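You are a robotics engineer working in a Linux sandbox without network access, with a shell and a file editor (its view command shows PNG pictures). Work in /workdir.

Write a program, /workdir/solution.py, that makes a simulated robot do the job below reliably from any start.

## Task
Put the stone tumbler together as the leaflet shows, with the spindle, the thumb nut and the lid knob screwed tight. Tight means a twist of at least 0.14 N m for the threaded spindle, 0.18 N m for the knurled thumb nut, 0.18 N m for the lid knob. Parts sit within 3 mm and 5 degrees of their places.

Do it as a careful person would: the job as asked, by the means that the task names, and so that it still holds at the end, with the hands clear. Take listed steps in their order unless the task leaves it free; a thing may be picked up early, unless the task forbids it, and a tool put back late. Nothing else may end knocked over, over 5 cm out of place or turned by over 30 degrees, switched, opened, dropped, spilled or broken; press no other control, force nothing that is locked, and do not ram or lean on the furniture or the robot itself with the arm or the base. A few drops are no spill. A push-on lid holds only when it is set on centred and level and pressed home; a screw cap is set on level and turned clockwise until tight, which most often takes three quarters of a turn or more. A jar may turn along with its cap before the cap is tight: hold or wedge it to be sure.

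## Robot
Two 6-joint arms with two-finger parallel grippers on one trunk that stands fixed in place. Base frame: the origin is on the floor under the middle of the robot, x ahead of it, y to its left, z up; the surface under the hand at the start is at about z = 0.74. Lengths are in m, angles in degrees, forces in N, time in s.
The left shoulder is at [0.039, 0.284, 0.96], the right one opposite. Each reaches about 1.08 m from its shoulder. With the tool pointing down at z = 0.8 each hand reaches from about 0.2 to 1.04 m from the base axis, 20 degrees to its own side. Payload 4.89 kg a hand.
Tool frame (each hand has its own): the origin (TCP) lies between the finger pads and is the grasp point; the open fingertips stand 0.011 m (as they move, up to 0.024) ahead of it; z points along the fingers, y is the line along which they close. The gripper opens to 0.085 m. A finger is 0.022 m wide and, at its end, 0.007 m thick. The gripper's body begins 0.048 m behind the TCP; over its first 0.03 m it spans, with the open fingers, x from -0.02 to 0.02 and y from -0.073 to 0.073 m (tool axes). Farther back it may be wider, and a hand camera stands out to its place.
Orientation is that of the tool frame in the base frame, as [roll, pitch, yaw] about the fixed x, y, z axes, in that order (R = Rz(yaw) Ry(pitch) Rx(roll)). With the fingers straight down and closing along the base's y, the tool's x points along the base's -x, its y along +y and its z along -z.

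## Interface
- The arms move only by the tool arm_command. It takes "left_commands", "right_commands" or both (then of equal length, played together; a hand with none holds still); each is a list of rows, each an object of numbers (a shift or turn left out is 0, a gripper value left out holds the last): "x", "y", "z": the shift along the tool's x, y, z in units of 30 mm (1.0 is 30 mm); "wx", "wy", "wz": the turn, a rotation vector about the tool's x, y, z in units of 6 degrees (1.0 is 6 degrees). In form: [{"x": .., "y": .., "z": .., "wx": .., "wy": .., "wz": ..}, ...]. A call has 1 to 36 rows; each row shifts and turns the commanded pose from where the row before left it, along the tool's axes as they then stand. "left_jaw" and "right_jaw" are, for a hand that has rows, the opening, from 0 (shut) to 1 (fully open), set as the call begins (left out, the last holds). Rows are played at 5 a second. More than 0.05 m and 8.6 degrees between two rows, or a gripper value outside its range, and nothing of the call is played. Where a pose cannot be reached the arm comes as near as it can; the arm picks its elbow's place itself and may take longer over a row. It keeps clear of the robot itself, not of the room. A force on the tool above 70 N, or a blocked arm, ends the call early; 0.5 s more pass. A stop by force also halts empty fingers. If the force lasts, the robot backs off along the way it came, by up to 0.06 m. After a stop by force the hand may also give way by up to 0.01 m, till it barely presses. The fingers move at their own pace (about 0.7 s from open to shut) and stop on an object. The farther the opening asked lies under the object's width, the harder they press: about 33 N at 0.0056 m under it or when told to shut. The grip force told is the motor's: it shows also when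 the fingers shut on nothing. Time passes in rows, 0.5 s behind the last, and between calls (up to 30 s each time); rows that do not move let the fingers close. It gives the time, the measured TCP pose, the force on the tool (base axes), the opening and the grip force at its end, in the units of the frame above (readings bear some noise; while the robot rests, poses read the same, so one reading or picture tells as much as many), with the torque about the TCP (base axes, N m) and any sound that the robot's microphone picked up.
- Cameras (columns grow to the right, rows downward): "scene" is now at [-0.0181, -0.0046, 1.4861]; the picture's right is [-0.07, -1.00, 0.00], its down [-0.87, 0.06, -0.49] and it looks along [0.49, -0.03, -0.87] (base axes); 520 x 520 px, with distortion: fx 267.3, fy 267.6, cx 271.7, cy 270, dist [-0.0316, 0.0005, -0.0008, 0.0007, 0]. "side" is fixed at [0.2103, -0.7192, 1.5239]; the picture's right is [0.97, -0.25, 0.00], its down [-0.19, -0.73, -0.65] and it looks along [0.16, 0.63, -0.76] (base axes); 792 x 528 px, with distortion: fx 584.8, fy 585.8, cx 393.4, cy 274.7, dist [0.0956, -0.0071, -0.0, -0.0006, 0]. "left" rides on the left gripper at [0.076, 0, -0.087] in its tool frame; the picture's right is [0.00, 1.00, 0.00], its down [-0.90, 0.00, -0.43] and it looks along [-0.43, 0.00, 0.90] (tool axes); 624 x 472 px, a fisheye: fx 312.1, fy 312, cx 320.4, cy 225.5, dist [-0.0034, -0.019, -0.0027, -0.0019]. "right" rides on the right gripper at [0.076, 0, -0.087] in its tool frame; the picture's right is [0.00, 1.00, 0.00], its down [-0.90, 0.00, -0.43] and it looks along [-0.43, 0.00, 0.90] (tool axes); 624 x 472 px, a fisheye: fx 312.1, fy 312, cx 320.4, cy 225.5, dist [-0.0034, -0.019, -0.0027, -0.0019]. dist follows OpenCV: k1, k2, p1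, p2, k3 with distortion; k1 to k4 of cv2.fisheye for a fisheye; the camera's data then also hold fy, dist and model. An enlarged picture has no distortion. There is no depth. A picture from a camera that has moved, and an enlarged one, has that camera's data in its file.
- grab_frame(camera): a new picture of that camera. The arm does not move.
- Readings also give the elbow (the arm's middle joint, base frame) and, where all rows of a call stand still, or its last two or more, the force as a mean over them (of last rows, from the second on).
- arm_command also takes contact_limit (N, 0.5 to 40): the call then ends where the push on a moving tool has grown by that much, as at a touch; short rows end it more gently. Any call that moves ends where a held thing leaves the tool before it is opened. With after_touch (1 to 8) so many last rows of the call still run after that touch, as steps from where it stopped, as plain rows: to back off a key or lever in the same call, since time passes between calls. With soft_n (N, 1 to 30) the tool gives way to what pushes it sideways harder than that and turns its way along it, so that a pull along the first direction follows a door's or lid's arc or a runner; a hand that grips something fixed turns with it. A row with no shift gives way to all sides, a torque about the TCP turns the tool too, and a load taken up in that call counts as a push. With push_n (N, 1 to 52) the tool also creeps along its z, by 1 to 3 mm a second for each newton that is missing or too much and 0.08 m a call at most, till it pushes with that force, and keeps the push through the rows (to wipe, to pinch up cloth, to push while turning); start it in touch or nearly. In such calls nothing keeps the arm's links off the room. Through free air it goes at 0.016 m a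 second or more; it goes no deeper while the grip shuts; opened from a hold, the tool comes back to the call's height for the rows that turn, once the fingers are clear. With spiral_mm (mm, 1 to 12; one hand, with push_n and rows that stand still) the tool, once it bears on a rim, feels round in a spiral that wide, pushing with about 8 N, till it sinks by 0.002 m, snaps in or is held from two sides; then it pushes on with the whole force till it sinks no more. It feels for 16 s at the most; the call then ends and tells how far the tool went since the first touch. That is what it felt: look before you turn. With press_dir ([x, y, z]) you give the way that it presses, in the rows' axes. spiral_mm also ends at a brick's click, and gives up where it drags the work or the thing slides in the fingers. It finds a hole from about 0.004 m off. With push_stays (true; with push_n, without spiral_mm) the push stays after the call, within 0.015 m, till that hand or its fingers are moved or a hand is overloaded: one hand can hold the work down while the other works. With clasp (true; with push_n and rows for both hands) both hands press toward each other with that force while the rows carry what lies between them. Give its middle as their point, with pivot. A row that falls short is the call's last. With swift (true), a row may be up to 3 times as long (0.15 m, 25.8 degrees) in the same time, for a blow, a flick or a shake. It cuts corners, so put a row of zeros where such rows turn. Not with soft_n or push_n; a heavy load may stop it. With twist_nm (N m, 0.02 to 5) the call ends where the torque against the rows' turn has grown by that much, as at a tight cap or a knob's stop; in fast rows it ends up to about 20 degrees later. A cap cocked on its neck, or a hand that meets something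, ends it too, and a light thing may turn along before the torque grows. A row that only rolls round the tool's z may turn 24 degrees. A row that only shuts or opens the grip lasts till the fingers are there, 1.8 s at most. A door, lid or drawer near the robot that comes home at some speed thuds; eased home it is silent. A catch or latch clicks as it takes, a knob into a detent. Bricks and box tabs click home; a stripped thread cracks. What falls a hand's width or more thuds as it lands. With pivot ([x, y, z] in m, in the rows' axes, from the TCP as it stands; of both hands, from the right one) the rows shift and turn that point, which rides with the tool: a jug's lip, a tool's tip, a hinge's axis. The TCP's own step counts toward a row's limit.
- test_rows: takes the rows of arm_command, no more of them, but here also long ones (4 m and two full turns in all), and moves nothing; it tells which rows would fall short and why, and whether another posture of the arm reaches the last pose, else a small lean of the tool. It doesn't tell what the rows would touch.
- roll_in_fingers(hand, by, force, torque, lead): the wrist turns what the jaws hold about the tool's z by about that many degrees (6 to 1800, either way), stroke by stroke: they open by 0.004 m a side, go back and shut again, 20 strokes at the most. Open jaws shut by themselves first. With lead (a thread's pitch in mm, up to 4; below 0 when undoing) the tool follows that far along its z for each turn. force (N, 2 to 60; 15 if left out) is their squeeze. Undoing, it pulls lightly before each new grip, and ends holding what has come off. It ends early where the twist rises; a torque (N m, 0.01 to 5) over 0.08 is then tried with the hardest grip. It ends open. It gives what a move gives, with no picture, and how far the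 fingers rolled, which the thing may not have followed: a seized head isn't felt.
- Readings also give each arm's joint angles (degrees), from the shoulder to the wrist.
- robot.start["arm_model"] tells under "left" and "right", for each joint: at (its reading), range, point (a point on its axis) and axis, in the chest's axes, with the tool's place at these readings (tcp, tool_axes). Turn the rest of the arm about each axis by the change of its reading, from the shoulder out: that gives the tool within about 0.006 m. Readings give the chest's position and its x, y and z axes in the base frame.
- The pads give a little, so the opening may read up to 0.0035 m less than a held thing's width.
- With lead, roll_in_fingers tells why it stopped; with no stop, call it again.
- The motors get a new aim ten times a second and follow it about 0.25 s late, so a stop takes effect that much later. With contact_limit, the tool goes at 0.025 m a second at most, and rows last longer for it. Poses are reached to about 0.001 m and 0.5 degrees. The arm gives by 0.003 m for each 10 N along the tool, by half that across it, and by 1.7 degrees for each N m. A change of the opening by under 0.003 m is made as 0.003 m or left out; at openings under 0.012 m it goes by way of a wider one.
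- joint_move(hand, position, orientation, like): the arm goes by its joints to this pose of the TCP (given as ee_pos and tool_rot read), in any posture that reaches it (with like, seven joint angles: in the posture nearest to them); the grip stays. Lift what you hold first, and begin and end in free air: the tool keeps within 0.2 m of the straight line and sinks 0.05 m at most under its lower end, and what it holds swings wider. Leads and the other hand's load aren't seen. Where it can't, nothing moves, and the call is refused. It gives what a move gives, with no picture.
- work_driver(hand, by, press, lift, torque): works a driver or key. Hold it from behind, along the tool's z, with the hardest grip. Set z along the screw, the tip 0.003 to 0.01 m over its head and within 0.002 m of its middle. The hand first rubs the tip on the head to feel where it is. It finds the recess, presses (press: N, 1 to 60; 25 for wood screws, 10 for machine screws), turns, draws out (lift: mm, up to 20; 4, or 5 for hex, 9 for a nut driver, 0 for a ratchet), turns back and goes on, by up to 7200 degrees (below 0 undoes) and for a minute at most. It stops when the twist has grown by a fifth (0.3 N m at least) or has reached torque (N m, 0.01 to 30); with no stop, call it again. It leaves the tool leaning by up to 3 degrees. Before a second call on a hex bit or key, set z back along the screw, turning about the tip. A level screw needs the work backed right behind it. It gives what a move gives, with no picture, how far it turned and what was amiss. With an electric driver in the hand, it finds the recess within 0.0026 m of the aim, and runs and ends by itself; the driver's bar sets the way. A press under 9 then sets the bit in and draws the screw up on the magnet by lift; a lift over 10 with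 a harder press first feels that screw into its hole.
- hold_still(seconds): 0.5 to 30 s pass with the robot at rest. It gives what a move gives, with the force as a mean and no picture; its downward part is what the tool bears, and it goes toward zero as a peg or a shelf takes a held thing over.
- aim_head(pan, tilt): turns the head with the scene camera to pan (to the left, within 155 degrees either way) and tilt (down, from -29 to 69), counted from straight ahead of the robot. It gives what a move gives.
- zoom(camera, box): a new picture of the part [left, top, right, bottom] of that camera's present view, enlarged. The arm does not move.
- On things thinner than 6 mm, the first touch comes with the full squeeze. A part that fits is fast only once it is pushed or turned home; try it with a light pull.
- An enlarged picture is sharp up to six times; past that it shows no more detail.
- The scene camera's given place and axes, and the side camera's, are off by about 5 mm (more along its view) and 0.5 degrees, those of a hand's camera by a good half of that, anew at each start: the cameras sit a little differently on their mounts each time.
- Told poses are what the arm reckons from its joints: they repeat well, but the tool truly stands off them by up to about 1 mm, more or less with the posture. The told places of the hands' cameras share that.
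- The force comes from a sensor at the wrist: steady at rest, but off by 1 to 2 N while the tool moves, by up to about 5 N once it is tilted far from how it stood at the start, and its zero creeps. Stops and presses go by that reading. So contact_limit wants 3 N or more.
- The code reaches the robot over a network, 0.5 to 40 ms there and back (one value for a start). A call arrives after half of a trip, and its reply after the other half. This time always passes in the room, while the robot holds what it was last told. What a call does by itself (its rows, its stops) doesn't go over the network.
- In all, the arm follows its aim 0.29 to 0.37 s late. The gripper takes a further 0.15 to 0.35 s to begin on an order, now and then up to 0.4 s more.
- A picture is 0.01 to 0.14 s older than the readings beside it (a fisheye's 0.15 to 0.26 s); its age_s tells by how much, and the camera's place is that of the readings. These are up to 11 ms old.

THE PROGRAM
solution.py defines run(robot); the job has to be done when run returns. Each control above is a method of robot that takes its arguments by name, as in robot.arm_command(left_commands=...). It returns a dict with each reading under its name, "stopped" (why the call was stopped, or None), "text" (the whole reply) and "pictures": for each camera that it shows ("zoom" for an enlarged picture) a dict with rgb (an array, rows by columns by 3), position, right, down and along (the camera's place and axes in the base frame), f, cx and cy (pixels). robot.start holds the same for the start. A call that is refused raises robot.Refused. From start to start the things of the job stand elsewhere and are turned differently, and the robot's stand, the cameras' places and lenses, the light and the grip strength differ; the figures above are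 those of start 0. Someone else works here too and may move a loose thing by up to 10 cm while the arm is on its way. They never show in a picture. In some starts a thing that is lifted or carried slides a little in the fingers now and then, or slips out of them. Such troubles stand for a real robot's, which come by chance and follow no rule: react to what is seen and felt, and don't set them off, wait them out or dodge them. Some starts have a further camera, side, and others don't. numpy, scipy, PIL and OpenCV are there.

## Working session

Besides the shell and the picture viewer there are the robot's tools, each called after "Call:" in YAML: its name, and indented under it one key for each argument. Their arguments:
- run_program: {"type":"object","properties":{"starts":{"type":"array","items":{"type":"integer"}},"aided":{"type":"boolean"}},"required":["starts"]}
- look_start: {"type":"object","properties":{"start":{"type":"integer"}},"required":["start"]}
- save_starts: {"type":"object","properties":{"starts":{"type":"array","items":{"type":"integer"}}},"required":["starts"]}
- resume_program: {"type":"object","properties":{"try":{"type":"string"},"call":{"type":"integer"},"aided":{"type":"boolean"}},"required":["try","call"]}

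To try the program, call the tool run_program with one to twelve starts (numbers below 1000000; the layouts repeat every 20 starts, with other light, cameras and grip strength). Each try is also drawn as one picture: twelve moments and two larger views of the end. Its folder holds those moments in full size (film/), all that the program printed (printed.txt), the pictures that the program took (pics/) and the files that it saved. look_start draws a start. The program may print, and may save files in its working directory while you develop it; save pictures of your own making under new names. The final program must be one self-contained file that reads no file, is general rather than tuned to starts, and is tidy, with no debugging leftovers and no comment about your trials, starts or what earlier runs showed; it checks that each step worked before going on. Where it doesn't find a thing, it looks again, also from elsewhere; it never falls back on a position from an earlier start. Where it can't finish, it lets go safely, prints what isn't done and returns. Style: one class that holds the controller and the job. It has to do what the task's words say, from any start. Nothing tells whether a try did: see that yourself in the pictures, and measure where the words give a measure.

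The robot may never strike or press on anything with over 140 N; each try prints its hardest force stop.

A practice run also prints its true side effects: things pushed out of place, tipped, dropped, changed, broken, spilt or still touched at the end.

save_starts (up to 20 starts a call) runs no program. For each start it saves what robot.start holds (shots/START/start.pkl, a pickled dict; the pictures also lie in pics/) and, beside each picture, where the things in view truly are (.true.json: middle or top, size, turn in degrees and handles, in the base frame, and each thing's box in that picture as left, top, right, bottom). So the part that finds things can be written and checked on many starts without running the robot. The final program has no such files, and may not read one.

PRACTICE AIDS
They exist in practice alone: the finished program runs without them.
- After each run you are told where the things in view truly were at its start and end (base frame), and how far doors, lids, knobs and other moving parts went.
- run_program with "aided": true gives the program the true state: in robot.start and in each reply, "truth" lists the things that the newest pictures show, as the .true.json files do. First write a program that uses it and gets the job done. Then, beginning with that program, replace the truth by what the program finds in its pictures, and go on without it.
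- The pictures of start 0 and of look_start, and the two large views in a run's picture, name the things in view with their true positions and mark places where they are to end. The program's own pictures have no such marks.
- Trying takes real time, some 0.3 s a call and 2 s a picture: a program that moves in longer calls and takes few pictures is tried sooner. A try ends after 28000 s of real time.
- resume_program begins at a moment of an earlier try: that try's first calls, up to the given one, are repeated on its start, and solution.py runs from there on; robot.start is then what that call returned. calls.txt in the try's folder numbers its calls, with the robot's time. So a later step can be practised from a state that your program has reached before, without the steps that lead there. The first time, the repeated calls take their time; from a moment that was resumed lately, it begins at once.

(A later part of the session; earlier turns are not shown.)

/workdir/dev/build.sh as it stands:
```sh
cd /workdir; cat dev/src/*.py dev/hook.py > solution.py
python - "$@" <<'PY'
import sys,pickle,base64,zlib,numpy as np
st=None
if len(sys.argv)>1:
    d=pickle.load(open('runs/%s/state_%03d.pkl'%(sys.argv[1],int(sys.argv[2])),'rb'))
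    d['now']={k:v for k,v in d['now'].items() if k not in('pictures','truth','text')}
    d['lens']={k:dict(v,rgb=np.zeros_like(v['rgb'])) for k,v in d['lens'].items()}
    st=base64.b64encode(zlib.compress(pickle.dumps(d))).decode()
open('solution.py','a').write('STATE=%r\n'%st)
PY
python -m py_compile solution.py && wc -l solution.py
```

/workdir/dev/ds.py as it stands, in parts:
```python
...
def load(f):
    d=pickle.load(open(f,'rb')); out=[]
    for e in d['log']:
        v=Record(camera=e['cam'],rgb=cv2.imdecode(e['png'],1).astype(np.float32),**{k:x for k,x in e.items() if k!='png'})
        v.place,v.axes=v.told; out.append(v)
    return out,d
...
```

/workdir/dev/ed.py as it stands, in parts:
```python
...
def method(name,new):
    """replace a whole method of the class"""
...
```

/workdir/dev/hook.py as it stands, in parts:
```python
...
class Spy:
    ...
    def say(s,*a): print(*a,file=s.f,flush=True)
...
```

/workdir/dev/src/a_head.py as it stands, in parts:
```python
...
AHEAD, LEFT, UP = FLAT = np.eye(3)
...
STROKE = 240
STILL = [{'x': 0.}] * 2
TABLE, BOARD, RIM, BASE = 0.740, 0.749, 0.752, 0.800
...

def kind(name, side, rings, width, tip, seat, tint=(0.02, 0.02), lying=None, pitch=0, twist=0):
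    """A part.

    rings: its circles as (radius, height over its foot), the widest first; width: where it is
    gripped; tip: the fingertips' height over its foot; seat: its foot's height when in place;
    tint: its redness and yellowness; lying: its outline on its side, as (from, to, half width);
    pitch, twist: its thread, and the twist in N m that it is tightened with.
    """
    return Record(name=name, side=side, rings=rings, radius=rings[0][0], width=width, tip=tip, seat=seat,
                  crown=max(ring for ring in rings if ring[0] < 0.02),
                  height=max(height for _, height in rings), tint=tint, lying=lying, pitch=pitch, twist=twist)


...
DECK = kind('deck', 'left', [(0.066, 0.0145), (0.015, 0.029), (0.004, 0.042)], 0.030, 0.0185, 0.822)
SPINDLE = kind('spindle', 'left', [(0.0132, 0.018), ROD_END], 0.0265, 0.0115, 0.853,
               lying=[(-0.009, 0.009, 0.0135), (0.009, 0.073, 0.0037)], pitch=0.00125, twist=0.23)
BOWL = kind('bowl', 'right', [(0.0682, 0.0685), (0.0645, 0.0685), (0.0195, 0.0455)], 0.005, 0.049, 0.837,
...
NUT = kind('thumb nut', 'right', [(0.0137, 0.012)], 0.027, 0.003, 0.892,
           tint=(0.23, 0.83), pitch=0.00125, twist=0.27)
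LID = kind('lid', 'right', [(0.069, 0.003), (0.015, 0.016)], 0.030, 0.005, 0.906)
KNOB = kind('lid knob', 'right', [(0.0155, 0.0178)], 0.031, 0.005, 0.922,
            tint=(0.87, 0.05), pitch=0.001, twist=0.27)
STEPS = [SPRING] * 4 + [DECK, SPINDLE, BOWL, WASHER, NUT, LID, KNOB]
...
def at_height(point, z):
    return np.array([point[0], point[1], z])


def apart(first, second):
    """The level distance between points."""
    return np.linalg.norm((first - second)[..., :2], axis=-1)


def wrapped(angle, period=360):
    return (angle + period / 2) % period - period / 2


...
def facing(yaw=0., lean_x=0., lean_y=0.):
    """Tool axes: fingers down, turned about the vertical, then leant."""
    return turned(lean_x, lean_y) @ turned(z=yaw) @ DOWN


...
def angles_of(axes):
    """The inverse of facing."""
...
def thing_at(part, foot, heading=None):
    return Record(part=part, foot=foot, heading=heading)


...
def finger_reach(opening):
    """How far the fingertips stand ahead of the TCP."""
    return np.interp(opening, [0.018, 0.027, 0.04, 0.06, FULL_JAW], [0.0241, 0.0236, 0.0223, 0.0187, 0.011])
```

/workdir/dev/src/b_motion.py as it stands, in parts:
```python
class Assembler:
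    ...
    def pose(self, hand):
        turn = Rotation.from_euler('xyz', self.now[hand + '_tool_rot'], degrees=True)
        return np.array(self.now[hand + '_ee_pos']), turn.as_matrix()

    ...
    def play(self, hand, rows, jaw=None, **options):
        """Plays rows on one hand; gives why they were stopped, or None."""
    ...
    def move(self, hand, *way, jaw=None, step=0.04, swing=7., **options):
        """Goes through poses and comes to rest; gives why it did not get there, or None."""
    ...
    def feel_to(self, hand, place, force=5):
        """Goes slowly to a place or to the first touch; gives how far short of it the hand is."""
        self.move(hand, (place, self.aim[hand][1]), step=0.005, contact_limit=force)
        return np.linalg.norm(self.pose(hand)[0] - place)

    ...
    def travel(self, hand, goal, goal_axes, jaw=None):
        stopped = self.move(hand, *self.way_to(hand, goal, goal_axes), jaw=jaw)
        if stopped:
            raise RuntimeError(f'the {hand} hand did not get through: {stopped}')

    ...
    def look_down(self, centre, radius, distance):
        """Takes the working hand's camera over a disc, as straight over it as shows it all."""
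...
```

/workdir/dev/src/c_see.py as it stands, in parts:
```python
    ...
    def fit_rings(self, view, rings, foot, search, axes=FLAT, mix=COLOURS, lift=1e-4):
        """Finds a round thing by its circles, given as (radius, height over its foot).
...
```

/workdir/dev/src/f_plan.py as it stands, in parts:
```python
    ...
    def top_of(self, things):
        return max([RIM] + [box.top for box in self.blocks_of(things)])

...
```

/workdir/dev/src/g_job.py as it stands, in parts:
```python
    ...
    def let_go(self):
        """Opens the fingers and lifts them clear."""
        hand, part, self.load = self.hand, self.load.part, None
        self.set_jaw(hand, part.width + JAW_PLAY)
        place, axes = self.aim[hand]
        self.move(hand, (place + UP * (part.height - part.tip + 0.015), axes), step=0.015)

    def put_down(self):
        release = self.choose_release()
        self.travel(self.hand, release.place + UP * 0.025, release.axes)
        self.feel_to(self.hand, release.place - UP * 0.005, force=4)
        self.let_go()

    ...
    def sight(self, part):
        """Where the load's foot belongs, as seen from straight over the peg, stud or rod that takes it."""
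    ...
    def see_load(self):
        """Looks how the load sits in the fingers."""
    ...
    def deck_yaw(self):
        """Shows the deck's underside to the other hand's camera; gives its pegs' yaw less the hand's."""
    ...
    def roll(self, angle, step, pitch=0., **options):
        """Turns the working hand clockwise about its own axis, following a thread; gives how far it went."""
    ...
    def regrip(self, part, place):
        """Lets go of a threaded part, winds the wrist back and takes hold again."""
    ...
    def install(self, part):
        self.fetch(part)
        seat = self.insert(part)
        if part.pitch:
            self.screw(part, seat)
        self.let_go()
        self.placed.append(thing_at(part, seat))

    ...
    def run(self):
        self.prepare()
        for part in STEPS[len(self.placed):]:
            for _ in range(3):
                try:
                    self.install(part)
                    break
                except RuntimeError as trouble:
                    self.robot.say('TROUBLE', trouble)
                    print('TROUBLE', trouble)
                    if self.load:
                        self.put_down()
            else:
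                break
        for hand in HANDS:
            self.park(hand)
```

```bash
cd /workdir; f=runs/019_start1/log.txt; grep "^sight\|stub\|^total\|^short\|^spiral" $f | paste -sd'|' | tr -s ' '; grep "twist_nm" $f | sed 's/{.*}//' | awk '{$1="";$3="";$4="";print}' | tr -s ' ' | cut -c1-120 | sed -n '1,4p;9,11p;18,20p;23,30p'; grep "TW" $f | sed "s/None//; s/[][(),']//g; s/  */ /g; s/ deck/ d/; s/indle/s/; s/b nut/n/; s/ knob/ k/; s/TW//; s/Mz//; s/\.0\b//g" | paste -d'|' - - - 
```

```text
sight spindle [0.4018 0.0189 0.8219] 0.96| stub [0.4025 0.0183 0.822 ] 0.41|short by 0.0076022055786929554|total 2148.9002617985907|sight bowl [0.4018 0.0188 0.853 ] 1.0| stub [0.4021 0.0199 0.853 ] 0.68|short by 0.026171695733126055|spiral -0.0009283042668739583|short by -0.0006283042668738803|sight washer [0.3996 0.0196 0.838 ] 1.0| stub [0.4005 0.0205 0.853 ] 0.54|short by 9.954018510127671e-05|sight thumb nut [0.4004 0.0196 0.8833] 1.0| stub [0.4006 0.0202 0.853 ] 0.84|short by 0.011101881880463127|spiral 0.0069018818804631454|short by 0.0066018818804631785|total 2128.7988655241124|sight lid [0.401 0.0201 0.897 ] 0.9| stub [0.4013 0.0207 0.853 ] 0.87|short by 0.02609863406159707|spiral -0.0020013659384029436|short by -0.0020013659384029436|sight lid knob [0.4003 0.0206 0.9057] 1.0| stub [0.4009 0.0199 0.853 ] 1.0|short by 0.0026992044493914236|total 1104.2998254665874
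 t346 [0.4015 0.0195 0.8946] [-120. -0. 0.] F [0.1, 0.0, 3.6] Mz 0.02 w 0.0256
 t364 [0.4017 0.0191 0.894 ] [-120. 0. -0.] F [1.3, -0.3, 0.0] Mz 0.0 w 0.0266
 t380 [0.4015 0.0188 0.8928] [-120. 0. -0.] F [1.0, 0.6, 0.4] Mz 0.0 w 0.0263
 t399 [0.4017 0.0189 0.8926] [-120. 0. 0.] F [-0.2, 0.5, 0.6] Mz 0.02 w 0.0256
 t489 [0.4019 0.0192 0.8882] [-109. -0. 0.] F [0.8, -0.2, 0.1] Mz -0.05 w 0.0263 stopped in row 31 (left hand): the torq
 t718 [0.4012 0.0211 0.9245] [-120. -1. 0.] F [-1.7, -3.8, 5.2] Mz 0.03 w 0.0259
 t740 [0.4011 0.0203 0.9179] [-120. -0. -0.] F [-1.1, -2.0, -0.1] Mz 0.0 w 0.0277
 t870 [0.4014 0.0192 0.9184] [-90. -0. -0.] F [0.2, 0.1, 0.0] Mz -0.03 w 0.0274 stopped in row 28 (right hand): the torq
 t1014 [0.4009 0.0196 0.9526] [-120. -0. 0.] F [-0.5, -1.8, 3.5] Mz 0.04 w 0.0302
 t1035 [0.4011 0.0195 0.9501] [-120. -0. 0.] F [-0.8, 0.5, -1.6] Mz 0.0 w 0.0313
 t1094 [0.4008 0.0195 0.9498] [-25. -0. 0.] F [-1.3, 0.6, 0.0] Mz -0.06 w 0.0302 stopped in row 20 (right hand): the tor
  115  0.22 23.2 0.0259 d -94 s 10 n 97 k -163|  110  0.23 22.5 0.0259 d -94 s 5 n 97 k -163|  106  0.29 23.2 0.0259 d -94 s 2 n 97 k -163
  100  0.25 22 0.0263 d -94 s 2 n 97 k -163|  95  0.21 22.2 0.0266 d -94 s 2 n 97 k -163|  90  0.15 22.7 0.0266 d -94 s 2 n 97 k -163
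  85  0.12 23.1 0.0266 d -94 s 2 n 97 k -163|  80  0.08 23.4 0.0263 d -94 s 2 n 97 k -163|  75  0.08 22.8 0.0259 d -94 s 2 n 97 k -163
  70  0.06 23.1 0.0256 d -94 s 2 n 97 k -163|  66  0.26 23.3 0.0256 d -94 s 2 n 97 k -163|  60  0.29 23.3 0.0259 d -94 s 2 n 97 k -163
  115  0.16 22.7 0.0256 d -94 s 2 n 97 k -163|  111  0.28 23.3 0.0259 d -94 s 2 n 97 k -163|  106  0.26 23.4 0.0259 d -94 s 1 n 97 k -163
  100  0.24 22.6 0.0263 d -94 s 1 n 97 k -163|  95  0.21 22.4 0.0266 d -94 s 1 n 97 k -163|  90  0.16 22.9 0.0266 d -94 s 1 n 97 k -163
  85  0.10 22.6 0.0266 d -94 s 1 n 97 k -163|  80  0.03 22.6 0.0263 d -94 s 2 n 97 k -163|  75  0.07 22.5 0.0259 d -94 s 2 n 97 k -163
  70  0.09 22.8 0.0259 d -94 s 2 n 97 k -163|  66  0.25 22.7 0.0256 d -94 s 2 n 97 k -163|  61  0.29 22.8 0.0259 d -94 s 1 n 97 k -163
  115  0.09 22.5 0.0277 d -93 s 2 n -103 k -163|  110  0.04 22.3 0.0274 d -93 s 2 n -103 k -163|  105  -0.03 22.9 0.0266 d -93 s 2 n -103 k -163
  100  0.07 22.9 0.0259 d -93 s 2 n -103 k -163|  95  0.16 22.7 0.0259 d -94 s 2 n -107 k -163|  91  0.14 22.6 0.0259 d -94 s 2 n -112 k -163
  85  0.20 22.8 0.0259 d -94 s 2 n -117 k -163|  81  0.22 22.7 0.0259 d -94 s 2 n -121 k -163|  76  0.26 23 0.0259 d -94 s 2 n -126 k -163
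  71  0.28 22.5 0.0259 d -94 s 2 n -131 k -163|  66  0.30 23 0.0259 d -94 s 1 n -136 k -163|  61  0.33 22.9 0.0259 d -94 s 1 n -140 k -163
  115  -0.02 22.5 0.0266 d -93 s 3 n -139 k -163|  110  -0.03 23.3 0.0259 d -93 s 3 n -139 k -163|  106  0.32 22.7 0.0259 d -94 s 2 n -141 k -163
  100  0.33 22.9 0.0259 d -94 s 2 n -146 k -163|  96  0.33 22.9 0.0259 d -94 s 2 n -150 k -163|  90  0.36 22.8 0.0259 d -94 s 1 n -155 k -163
  86  0.31 23.1 0.0266 d -94 s 1 n -155 k -163|  80  0.25 22.8 0.0277 d -94 s 1 n -155 k -163|  75  0.22 23.1 0.0277 d -94 s 1 n -155 k -163
  70  0.16 23.1 0.0281 d -94 s 1 n -155 k -163|  65  0.10 22.9 0.0281 d -94 s 1 n -155 k -163|  60  0.05 23.2 0.0277 d -94 s 2 n -155 k -163
  115  0.07 22.5 0.0317 d -93 s 3 n -153 k -147|  110  0.11 22.7 0.0317 d -93 s 3 n -154 k -152|  105  0.09 22.8 0.0313 d -94 s 2 n -154 k -154
  100  0.11 22.9 0.031 d -94 s 2 n -155 k -155|  95  0.13 22.5 0.031 d -94 s 2 n -155 k -155|  90  0.18 22.4 0.031 d -94 s 2 n -155 k -158
  86  0.20 23.2 0.031 d -94 s 2 n -155 k -163|  80  0.25 22.9 0.031 d -94 s 2 n -155 k -167|  76  0.30 22.5 0.031 d -94 s 2 n -155 k -172
  71  0.32 22.6 0.0302 d -94 s 2 n -155 k -176|  66  0.38 23.3 0.0302 d -94 s 2 n -155 k -180|  61  0.41 22.6 0.0302 d -94 s 1 n -155 k 177
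  115  0.13 22.9 0.0302 d -94 s 2 n -155 k 177|  111  0.25 23.5 0.0302 d -94 s 2 n -155 k 177|  106  0.43 22.4 0.031 d -94 s 2 n -155 k 174
  101  0.47 23.1 0.031 d -94 s 1 n -155 k 169|  96  0.37 22.2 0.031 d -94 s 1 n -155 k 169|  91  0.38 22.5 0.0313 d -94 s 1 n -155 k 169
  86  0.33 22.6 0.0317 d -94 s 1 n -155 k 169|  81  0.28 22.8 0.032 d -94 s 1 n -155 k 168|  75  0.20 22.8 0.032 d -94 s 1 n -155 k 169
  71  0.14 22.8 0.0317 d -94 s 2 n -155 k 169|  65  0.11 22.9 0.0313 d -94 s 2 n -155 k 169|  60  0.12 22.9 0.031 d -94 s 2 n -155 k 169
```

```bash
cd /workdir; python - <<'EOF'
import sys; sys.path.insert(0,'dev'); from ed import *
rep("lying=None, pitch=0, twist=0):","lying=None, pitch=0., thread=0., tight=0.):")
rep("pitch, twist: its thread, and the twist in N m that it is tightened with.","pitch, thread: its thread's pitch and travel; tight: the twist in N m that it needs.")
rep("tint=tint, lying=lying, pitch=pitch, twist=twist)","tint=tint, lying=lying,\n                  pitch=pitch, thread=thread, tight=tight)")
rep("pitch=0.00125, twist=0.23)","pitch=0.00125, thread=0.0075, tight=0.14)")
rep("pitch=0.00125, twist=0.27)","pitch=0.00125, thread=0.007, tight=0.18)")
rep("pitch=0.001, twist=0.27)","pitch=0.001, thread=0.003, tight=0.18)")
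method('insert','''
    def lower(self, goal, slack):
        """Lowers the load to a goal, feeling round for the way in if it is held up; gives whether it got there."""
        hand = self.hand
        for _ in range(3):
            self.feel_to(hand, at_height(self.aim[hand][0], goal[2] - 0.003))
            height = self.pose(hand)[0][2]
            self.robot.say('short by', round(height - goal[2], 4))
            if height < goal[2] + slack:
                return True
            self.play(hand, STILL, push_n=8, spiral_mm=3)
            if self.pose(hand)[0][2] > height - 0.0035:
                break
        return self.pose(hand)[0][2] < goal[2] + slack

    def deck_is_keyed(self):
        """Tries with a light twist whether the deck's pegs are in the springs."""
        place, axes = self.aim[self.hand]
        self.move(self.hand, (place + UP * 0.002, axes))
        self.roll(5, 0.5, twist_nm=0.06)
        keyed = bool(self.now['stopped'])
        self.move(self.hand, (place, axes))
        return keyed

    def insert(self, part):
        """Sets the load onto its peg, stud or rod; gives where its foot belongs."""
        hand = self.hand
        yaw = STROKE / 2 * bool(part.pitch)
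        if part is DECK:
            corners = np.array([complex(*spring.foot[:2]) for spring in self.placed])
            springs_yaw = np.angle(-np.sum((corners - corners.mean()) ** 4), deg=True) / 4
            yaw = wrapped(springs_yaw - self.deck_yaw(), 90)
        for _ in range(2):
            seat, axes = self.sight(part), facing(yaw)
            entry = max(BASE + 0.011, self.top_of(self.placed)) + 0.008
            self.travel(hand, at_height(seat, entry) - axes @ self.load.foot, axes)
            self.see_load()
            if self.lower(seat - axes @ self.load.foot, part.thread + 0.0025):
                if part is not DECK or self.deck_is_keyed():
                    return seat
        raise RuntimeError(f'the {part.name} would not go into its place')
''')
method('screw','''
    def tighten(self, part):
        """Turns on in small steps, as far as the wrist goes; gives the greatest twist felt."""
        twist = 0.
        for _ in range(25):
            if twist > part.tight + 0.09 or angles_of(self.aim[self.hand][1])[0] < -STROKE / 2:
                break
            self.roll(4, 2)
            twist = max(twist, self.now[self.hand + '_moment'][2])
        return twist

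    def screw(self, part, seat):
        """Runs the load down its thread stroke by stroke and tightens it."""
        home = seat + UP * (part.tip + finger_reach(part.width))
        total, twists = self.roll(STROKE, 20, push_n=4, twist_nm=0.1), []
        while total < 360 * (part.thread / part.pitch + 6) and len(twists) < 6:
            left = max(0., part.thread - part.pitch * total / 360)
            self.regrip(part, home + UP * left * (part is SPINDLE))
            total += self.roll(STROKE, 8, part.pitch, twist_nm=0.08)
            if self.now['stopped']:
                twists.append(self.tighten(part))
                self.robot.say('total', round(total), 'twists', twists)
                if twists[-1] > part.tight + (0.09 if len(twists) < 3 else 0.04):
                    return
        self.let_go()
        raise RuntimeError(f'the {part.name} did not come tight')

    def check(self, part, seat):
        """Looks whether a part stands in its place, and gives it as it stands."""
        radius, height = part.crown
        view = self.look_down(seat + UP * height, radius + 0.012, 0.15)
        foot, share = self.fit_rings(view, [part.crown], seat, 0.004, lift=0.01)
        self.robot.say('check', part.name, (foot - seat) * 1000, round(share, 2))
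        if share < 0.45 or apart(foot, seat) > 0.003 or foot[2] > seat[2] + 0.008:
            raise RuntimeError(f'the {part.name} is not in its place')
        return thing_at(part, at_height(foot, part.seat))
''')
rep("self.placed.append(thing_at(part, seat))","self.placed.append(self.check(part, seat))")
rep("""                    if self.load:
                        self.put_down()
""","""                    if self.load:
                        try:
                            self.put_down()
                        except RuntimeError as more:
                            print('MORE', more)
""")
EOF
sh dev/build.sh
```

```text
1005 solution.py
```

Call:
run_program:
  starts: [0,2,3,4,5,6,7,8]
  aided: true

```text
start 0: the program ran to its end; ended at 764 s after 381 calls; force stops 0; side effects: none; picture: runs/020_start0/film.png
truly, at the start (base frame, m): tumbler base middle [0.392, -0.04, 0.775], turned -79.0 degrees; coil spring middle [0.418, 0.295, 0.765], turned -31.0 degrees; coil spring middle [0.288, 0.137, 0.765], turned 10.0 degrees; coil spring middle [0.355, 0.167, 0.765], turned 19.0 degrees; coil spring middle [0.395, 0.211, 0.765], turned 131.0 degrees; tumbler deck middle [0.49, 0.207, 0.771], turned -84.0 degrees; tumbler bowl middle [0.354, -0.249, 0.783], turned 92.0 degrees; thick washer middle [0.258, -0.408, 0.744], turned -31.0 degrees; tumbler lid middle [0.509, -0.323, 0.757], turned 92.0 degrees; threaded spindle middle [0.278, 0.223, 0.758], turned -141.0 degrees; knurled thumb nut middle [0.387, -0.37, 0.755], turned 92.0 degrees; lid knob middle [0.51, -0.202, 0.759], turned 70.0 degrees; deck board middle [0.42, 0.219, 0.746], turned -84.0 degrees; tumbler leaflet middle [0.722, 0.017, 0.873], turned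 -89.0 degrees; bowl board middle [0.431, -0.286, 0.746], turned -88.0 degrees
truly, at the end (base frame, m): tumbler base middle [0.392, -0.04, 0.775], turned -79.0 degrees; coil spring middle [0.347, -0.01, 0.816], turned -13.0 degrees; coil spring middle [0.436, -0.069, 0.816], turned 20.0 degrees; coil spring middle [0.421, 0.005, 0.816], turned 22.0 degrees; coil spring middle [0.362, -0.084, 0.816], turned 132.0 degrees; tumbler deck middle [0.387, -0.04, 0.854], turned -79.0 degrees; tumbler bowl middle [0.387, -0.04, 0.881], turned 93.0 degrees; thick washer middle [0.387, -0.04, 0.897], turned -23.0 degrees; tumbler lid middle [0.509, -0.323, 0.757], turned 92.0 degrees; threaded spindle middle [0.387, -0.04, 0.904], turned -124.0 degrees; knurled thumb nut middle [0.428, -0.222, 0.755], turned 98.0 degrees; lid knob middle [0.51, -0.202, 0.759], turned 70.0 degrees; deck board middle [0.42, 0.219, 0.746], turned -84.0 degrees; bowl board middle [0.431, -0.286, 0.746], turned -88.0 degrees
TROUBLE the spindle left the fingers
TROUBLE the right hand did not get through: it fell short
TROUBLE the place for the thumb nut was not where it had been
TROUBLE the place for the thumb nut was not where it had been
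placed 8 t 764.0

start 2: the program ran to its end; ended at 381 s after 200 calls; force stops 0; side effects: none; picture: runs/020_start2/film.png
truly, at the start (base frame, m): tumbler base middle [0.53, -0.039, 0.775], turned 8.0 degrees; coil spring middle [0.513, 0.275, 0.765], turned -18.0 degrees; coil spring middle [0.309, 0.069, 0.756], turned 162.0 degrees; coil spring middle [0.296, 0.173, 0.749], turned 102.0 degrees; coil spring middle [0.431, 0.234, 0.765], turned -9.0 degrees; tumbler deck middle [0.552, 0.163, 0.771], turned -91.0 degrees; tumbler bowl middle [0.407, -0.247, 0.783], turned 91.0 degrees; thick washer middle [0.396, -0.351, 0.753], turned -5.0 degrees; tumbler lid middle [0.56, -0.325, 0.757], turned 91.0 degrees; threaded spindle middle [0.385, 0.288, 0.758], turned 56.0 degrees; knurled thumb nut middle [0.459, -0.365, 0.755], turned 163.0 degrees; lid knob middle [0.552, -0.198, 0.759], turned -30.0 degrees; bowl board middle [0.483, -0.286, 0.746], turned -89.0 degrees; tumbler leaflet middle [0.763, -0.038, 0.873], turned -89.0 degrees; deck board middle [0.485, 0.184, 0.746], turned -91.0 degrees
truly, at the end (base frame, m): tumbler base middle [0.53, -0.039, 0.775], turned 8.0 degrees; coil spring middle [0.562, 0.004, 0.816], turned -24.0 degrees; coil spring middle [0.487, -0.006, 0.816], turned 132.0 degrees; coil spring middle [0.572, -0.072, 0.816], turned -173.0 degrees; coil spring middle [0.497, -0.082, 0.816], turned -10.0 degrees; tumbler deck middle [0.53, -0.039, 0.844], turned -83.0 degrees; tumbler bowl middle [0.407, -0.247, 0.783], turned 91.0 degrees; thick washer middle [0.396, -0.351, 0.753], turned -5.0 degrees; tumbler lid middle [0.56, -0.325, 0.757], turned 91.0 degrees; threaded spindle middle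 [0.396, 0.245, 0.79], turned -120.0 degrees; knurled thumb nut middle [0.459, -0.365, 0.755], turned 163.0 degrees; lid knob middle [0.552, -0.198, 0.759], turned -30.0 degrees; bowl board middle [0.483, -0.286, 0.746], turned -89.0 degrees; deck board middle [0.485, 0.184, 0.746], turned -91.0 degrees
TROUBLE the fingers did not close on the spindle
TROUBLE the fingers did not close on the spindle
TROUBLE the fingers did not close on the spindle
placed 5 t 380.8

start 3: the program ran to its end; ended at 985 s after 458 calls; force stops 0; side effects: none; picture: runs/020_start3/film.png
truly, at the start (base frame, m): tumbler base middle [0.564, -0.041, 0.775], turned -94.0 degrees; coil spring middle [0.543, 0.302, 0.756], turned -58.0 degrees; coil spring middle [0.564, 0.115, 0.765], turned 39.0 degrees; coil spring middle [0.576, 0.197, 0.765], turned 86.0 degrees; coil spring middle [0.499, 0.266, 0.765], turned 21.0 degrees; tumbler deck middle [0.694, 0.231, 0.771], turned -10.0 degrees; tumbler bowl middle [0.561, -0.235, 0.783], turned 91.0 degrees; thick washer middle [0.544, -0.375, 0.753], turned 46.0 degrees; tumbler lid middle [0.715, -0.312, 0.757], turned 91.0 degrees; threaded spindle middle [0.483, 0.207, 0.758], turned 149.0 degrees; knurled thumb nut middle [0.604, -0.354, 0.755], turned -45.0 degrees; lid knob middle [0.702, -0.191, 0.759], turned -140.0 degrees; bowl board middle [0.638, -0.273, 0.746], turned -89.0 degrees; deck board middle [0.612, 0.176, 0.746], turned -91.0 degrees; tumbler leaflet middle [0.914, -0.007, 0.873], turned -88.0 degrees
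truly, at the end (base frame, m): tumbler base middle [0.564, -0.041, 0.775], turned -94.0 degrees; coil spring middle [0.605, -0.007, 0.816], turned -73.0 degrees; coil spring middle [0.523, -0.076, 0.816], turned 44.0 degrees; coil spring middle [0.598, -0.082, 0.816], turned 83.0 degrees; coil spring middle [0.529, 0.0, 0.816], turned -27.0 degrees; tumbler deck middle [0.564, -0.041, 0.844], turned -6.0 degrees; tumbler bowl middle [0.563, -0.04, 0.871], turned 94.0 degrees; thick washer middle [0.564, -0.041, 0.887], turned 138.0 degrees; tumbler lid middle [0.564, -0.041, 0.914], turned 90.0 degrees; threaded spindle middle [0.564, -0.041, 0.894], turned 18.0 degrees; knurled thumb nut middle [0.564, -0.041, 0.898], turned 51.0 degrees; lid knob middle [0.564, -0.041, 0.932], turned 12.0 degrees; deck board middle [0.612, 0.176, 0.746], turned -91.0 degrees; bowl board middle [0.638, -0.273, 0.746], turned -89.0 degrees
TROUBLE the thumb nut left the fingers
placed 11 t 984.8

start 4: the program ran to its end; ended at 1013 s after 452 calls; force stops 0; side effects: none; picture: runs/020_start4/film.png
truly, at the start (base frame, m): tumbler base middle [0.612, 0.011, 0.775], turned -85.0 degrees; coil spring middle [0.524, 0.335, 0.765], turned 170.0 degrees; coil spring middle [0.489, 0.165, 0.765], turned 21.0 degrees; coil spring middle [0.445, 0.368, 0.756], turned -132.0 degrees; coil spring middle [0.461, 0.29, 0.765], turned -95.0 degrees; tumbler deck middle [0.628, 0.219, 0.771], turned -93.0 degrees; tumbler bowl middle [0.449, -0.18, 0.783], turned 90.0 degrees; thick washer middle [0.49, -0.319, 0.753], turned 89.0 degrees; tumbler lid middle [0.601, -0.26, 0.757], turned 90.0 degrees; threaded spindle middle [0.371, 0.288, 0.754], turned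 -130.0 degrees; knurled thumb nut middle [0.409, -0.364, 0.746], turned 2.0 degrees; lid knob middle [0.658, -0.159, 0.759], turned 6.0 degrees; bowl board middle [0.525, -0.22, 0.746], turned -90.0 degrees; tumbler leaflet middle [0.826, 0.003, 0.873], turned -89.0 degrees; deck board middle [0.536, 0.238, 0.746], turned -90.0 degrees
truly, at the end (base frame, m): tumbler base middle [0.612, 0.011, 0.775], turned -85.0 degrees; coil spring middle [0.571, 0.046, 0.816], turned 168.0 degrees; coil spring middle [0.577, -0.03, 0.816], turned 25.0 degrees; coil spring middle [0.647, 0.052, 0.816], turned -125.0 degrees; coil spring middle [0.653, -0.024, 0.816], turned -92.0 degrees; tumbler deck middle [0.612, 0.011, 0.844], turned -86.0 degrees; tumbler bowl middle [0.612, 0.01, 0.871], turned 88.0 degrees; thick washer middle [0.611, 0.011, 0.887], turned 178.0 degrees; tumbler lid middle [0.613, 0.011, 0.914], turned 90.0 degrees; threaded spindle middle [0.612, 0.011, 0.894], turned -63.0 degrees; knurled thumb nut middle [0.612, 0.011, 0.898], turned -168.0 degrees; lid knob middle [0.612, 0.011, 0.932], turned 85.0 degrees; bowl board middle [0.525, -0.22, 0.746], turned -90.0 degrees; deck board middle [0.536, 0.238, 0.746], turned -90.0 degrees
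TROUBLE the fingers did not close on the bowl
placed 11 t 1013.1

start 5: the program ran to its end; ended at 393 s after 234 calls; force stops 0; side effects: none; picture: runs/020_start5/film.png
truly, at the start (base frame, m): tumbler base middle [0.42, -0.082, 0.775], turned 84.0 degrees; coil spring middle [0.341, 0.21, 0.765], turned -135.0 degrees; coil spring middle [0.393, 0.105, 0.765], turned 164.0 degrees; coil spring middle [0.258, 0.087, 0.756], turned -143.0 degrees; coil spring middle [0.376, 0.046, 0.765], turned 58.0 degrees; tumbler deck middle [0.491, 0.117, 0.771], turned -89.0 degrees; tumbler bowl middle [0.347, -0.281, 0.783], turned 88.0 degrees; thick washer middle [0.317, -0.425, 0.753], turned 31.0 degrees; tumbler lid middle [0.495, -0.368, 0.757], turned 88.0 degrees; threaded spindle middle [0.471, 0.222, 0.758], turned 85.0 degrees; knurled thumb nut middle [0.369, -0.405, 0.755], turned 88.0 degrees; lid knob middle [0.524, -0.247, 0.759], turned 88.0 degrees; tumbler leaflet middle [0.722, -0.121, 0.873], turned -95.0 degrees; deck board middle [0.423, 0.137, 0.746], turned -89.0 degrees; bowl board middle [0.421, -0.325, 0.746], turned -92.0 degrees
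truly, at the end (base frame, m): tumbler base middle [0.42, -0.082, 0.775], turned 84.0 degrees; coil spring middle [0.378, -0.115, 0.816], turned -136.0 degrees; coil spring middle [0.386, -0.039, 0.816], turned 156.0 degrees; coil spring middle [0.453, -0.124, 0.816], turned -144.0 degrees; coil spring middle [0.462, -0.048, 0.816], turned 109.0 degrees; tumbler deck middle [0.42, -0.081, 0.844], turned -96.0 degrees; tumbler bowl middle [0.347, -0.281, 0.783], turned 88.0 degrees; thick washer middle [0.317, -0.425, 0.753], turned 31.0 degrees; tumbler lid middle [0.495, -0.368, 0.757], turned 88.0 degrees; threaded spindle middle [0.451, 0.197, 0.79], turned 56.0 degrees; knurled thumb nut middle [0.369, -0.405, 0.755], turned 88.0 degrees; lid knob middle [0.524, -0.247, 0.759], turned 88.0 degrees; bowl board middle [0.421, -0.325, 0.746], turned -92.0 degrees; deck board middle [0.423, 0.137, 0.746], turned -89.0 degrees
TROUBLE the fingers did not close on the spindle
TROUBLE the spindle was not found
TROUBLE the spindle was not found
placed 5 t 392.7

start 6: the program ran to its end; ended at 1044 s after 511 calls; force stops 1, the hardest at 92 N; side effects: none; picture: runs/020_start6/film.png
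truly, at the start (base frame, m): tumbler base middle [0.492, 0.02, 0.775], turned -95.0 degrees; coil spring middle [0.433, 0.367, 0.756], turned 157.0 degrees; coil spring middle [0.257, 0.185, 0.756], turned 130.0 degrees; coil spring middle [0.391, 0.23, 0.765], turned -91.0 degrees; coil spring middle [0.317, 0.305, 0.765], turned -43.0 degrees; tumbler deck middle [0.493, 0.22, 0.771], turned -90.0 degrees; tumbler bowl middle [0.334, -0.18, 0.783], turned 92.0 degrees; thick washer middle [0.301, -0.289, 0.753], turned 71.0 degrees; tumbler lid middle [0.488, -0.256, 0.757], turned 92.0 degrees; threaded spindle middle [0.375, 0.301, 0.758], turned 75.0 degrees; knurled thumb nut middle [0.437, -0.127, 0.755], turned -50.0 degrees; lid knob middle [0.487, -0.13, 0.759], turned 2.0 degrees; tumbler leaflet middle [0.709, 0.023, 0.873], turned -94.0 degrees; bowl board middle [0.411, -0.218, 0.746], turned -88.0 degrees; deck board middle [0.425, 0.24, 0.746], turned -90.0 degrees
truly, at the end (base frame, m): tumbler base middle [0.492, 0.02, 0.775], turned -95.0 degrees; coil spring middle [0.533, 0.055, 0.816], turned 152.0 degrees; coil spring middle [0.457, 0.062, 0.816], turned 127.0 degrees; coil spring middle [0.45, -0.014, 0.816], turned -91.0 degrees; coil spring middle [0.527, -0.021, 0.816], turned -42.0 degrees; tumbler deck middle [0.501, -0.155, 0.771], turned -154.0 degrees; tumbler bowl middle [0.501, -0.155, 0.798], turned 33.0 degrees; thick washer middle [0.5, -0.155, 0.814], turned 9.0 degrees; tumbler lid middle [0.501, -0.155, 0.841], turned 34.0 degrees; threaded spindle middle [0.501, -0.155, 0.821], turned -153.0 degrees; knurled thumb nut middle [0.501, -0.155, 0.825], turned 58.0 degrees; lid knob middle [0.501, -0.155, 0.862], turned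 -4.0 degrees; bowl board middle [0.411, -0.218, 0.746], turned -88.0 degrees; deck board middle [0.425, 0.24, 0.746], turned -90.0 degrees
TROUBLE the fingers did not close on the deck
TROUBLE the spindle left the fingers
TROUBLE the right hand did not get through: it fell short
MORE the right hand did not get through: stopped in row 20 (right hand): the force on the tool passed its limit at 92 N (the readings are from after the stop); the commanded pose is now the measured one
TROUBLE the lid knob was not found
TROUBLE the lid knob was not found
placed 10 t 1044.4

start 7: the program ran to its end; ended at 950 s after 452 calls; force stops 0; side effects: none; picture: runs/020_start7/film.png
truly, at the start (base frame, m): tumbler base middle [0.434, -0.085, 0.775], turned 99.0 degrees; coil spring middle [0.387, 0.237, 0.765], turned -55.0 degrees; coil spring middle [0.482, 0.266, 0.756], turned 113.0 degrees; coil spring middle [0.447, 0.06, 0.765], turned -67.0 degrees; coil spring middle [0.344, 0.081, 0.765], turned 108.0 degrees; tumbler deck middle [0.571, 0.122, 0.771], turned -7.0 degrees; tumbler bowl middle [0.404, -0.281, 0.783], turned 91.0 degrees; thick washer middle [0.37, -0.419, 0.753], turned 91.0 degrees; tumbler lid middle [0.557, -0.359, 0.757], turned 91.0 degrees; threaded spindle middle [0.413, 0.142, 0.758], turned 94.0 degrees; knurled thumb nut middle [0.433, -0.403, 0.755], turned 91.0 degrees; lid knob middle [0.552, -0.234, 0.759], turned 10.0 degrees; deck board middle [0.475, 0.14, 0.746], turned -90.0 degrees; bowl board middle [0.48, -0.32, 0.746], turned -89.0 degrees; tumbler leaflet middle [0.775, -0.138, 0.873], turned -94.0 degrees
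truly, at the end (base frame, m): tumbler base middle [0.434, -0.085, 0.775], turned 99.0 degrees; coil spring middle [0.403, -0.129, 0.816], turned -59.0 degrees; coil spring middle [0.391, -0.054, 0.816], turned 104.0 degrees; coil spring middle [0.466, -0.042, 0.816], turned -67.0 degrees; coil spring middle [0.478, -0.117, 0.816], turned 114.0 degrees; tumbler deck middle [0.434, -0.085, 0.844], turned 8.0 degrees; tumbler bowl middle [0.435, -0.085, 0.871], turned 90.0 degrees; thick washer middle [0.434, -0.085, 0.887], turned -180.0 degrees; tumbler lid middle [0.435, -0.085, 0.914], turned 91.0 degrees; threaded spindle middle [0.434, -0.085, 0.894], turned -48.0 degrees; knurled thumb nut middle [0.434, -0.085, 0.898], turned -93.0 degrees; lid knob middle [0.434, -0.085, 0.932], turned 157.0 degrees; bowl board middle [0.48, -0.32, 0.746], turned -89.0 degrees; deck board middle [0.475, 0.14, 0.746], turned -90.0 degrees
TROUBLE the fingers did not close on the spindle
placed 11 t 950.0

start 8: the program ran to its end; ended at 989 s after 454 calls; force stops 0; side effects: none; picture: runs/020_start8/film.png
truly, at the start (base frame, m): tumbler base middle [0.586, -0.074, 0.775], turned -95.0 degrees; coil spring middle [0.478, 0.168, 0.765], turned -119.0 degrees; coil spring middle [0.5, 0.119, 0.765], turned 4.0 degrees; coil spring middle [0.396, 0.184, 0.765], turned 125.0 degrees; coil spring middle [0.356, 0.132, 0.756], turned -107.0 degrees; tumbler deck middle [0.601, 0.246, 0.771], turned 102.0 degrees; tumbler bowl middle [0.444, -0.28, 0.783], turned 88.0 degrees; thick washer middle [0.404, -0.401, 0.753], turned 88.0 degrees; tumbler lid middle [0.593, -0.366, 0.757], turned 88.0 degrees; threaded spindle middle [0.457, 0.257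, 0.758], turned 65.0 degrees; knurled thumb nut middle [0.468, -0.403, 0.755], turned 88.0 degrees; lid knob middle [0.59, -0.255, 0.759], turned 151.0 degrees; bowl board middle [0.519, -0.323, 0.746], turned -92.0 degrees; deck board middle [0.52, 0.171, 0.746], turned -90.0 degrees
truly, at the end (base frame, m): tumbler base middle [0.586, -0.074, 0.775], turned -95.0 degrees; coil spring middle [0.544, -0.108, 0.816], turned -118.0 degrees; coil spring middle [0.628, -0.04, 0.816], turned 3.0 degrees; coil spring middle [0.62, -0.115, 0.816], turned 127.0 degrees; coil spring middle [0.552, -0.032, 0.816], turned -118.0 degrees; tumbler deck middle [0.586, -0.074, 0.844], turned 83.0 degrees; tumbler bowl middle [0.586, -0.073, 0.871], turned 87.0 degrees; thick washer middle [0.586, -0.074, 0.887], turned 84.0 degrees; tumbler lid middle [0.587, -0.073, 0.914], turned 88.0 degrees; threaded spindle middle [0.586, -0.074, 0.894], turned 179.0 degrees; knurled thumb nut middle [0.586, -0.074, 0.898], turned -89.0 degrees; lid knob middle [0.586, -0.074, 0.932], turned -119.0 degrees; bowl board middle [0.519, -0.323, 0.746], turned -92.0 degrees; deck board middle [0.52, 0.171, 0.746], turned -90.0 degrees
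placed 11 t 988.9
```

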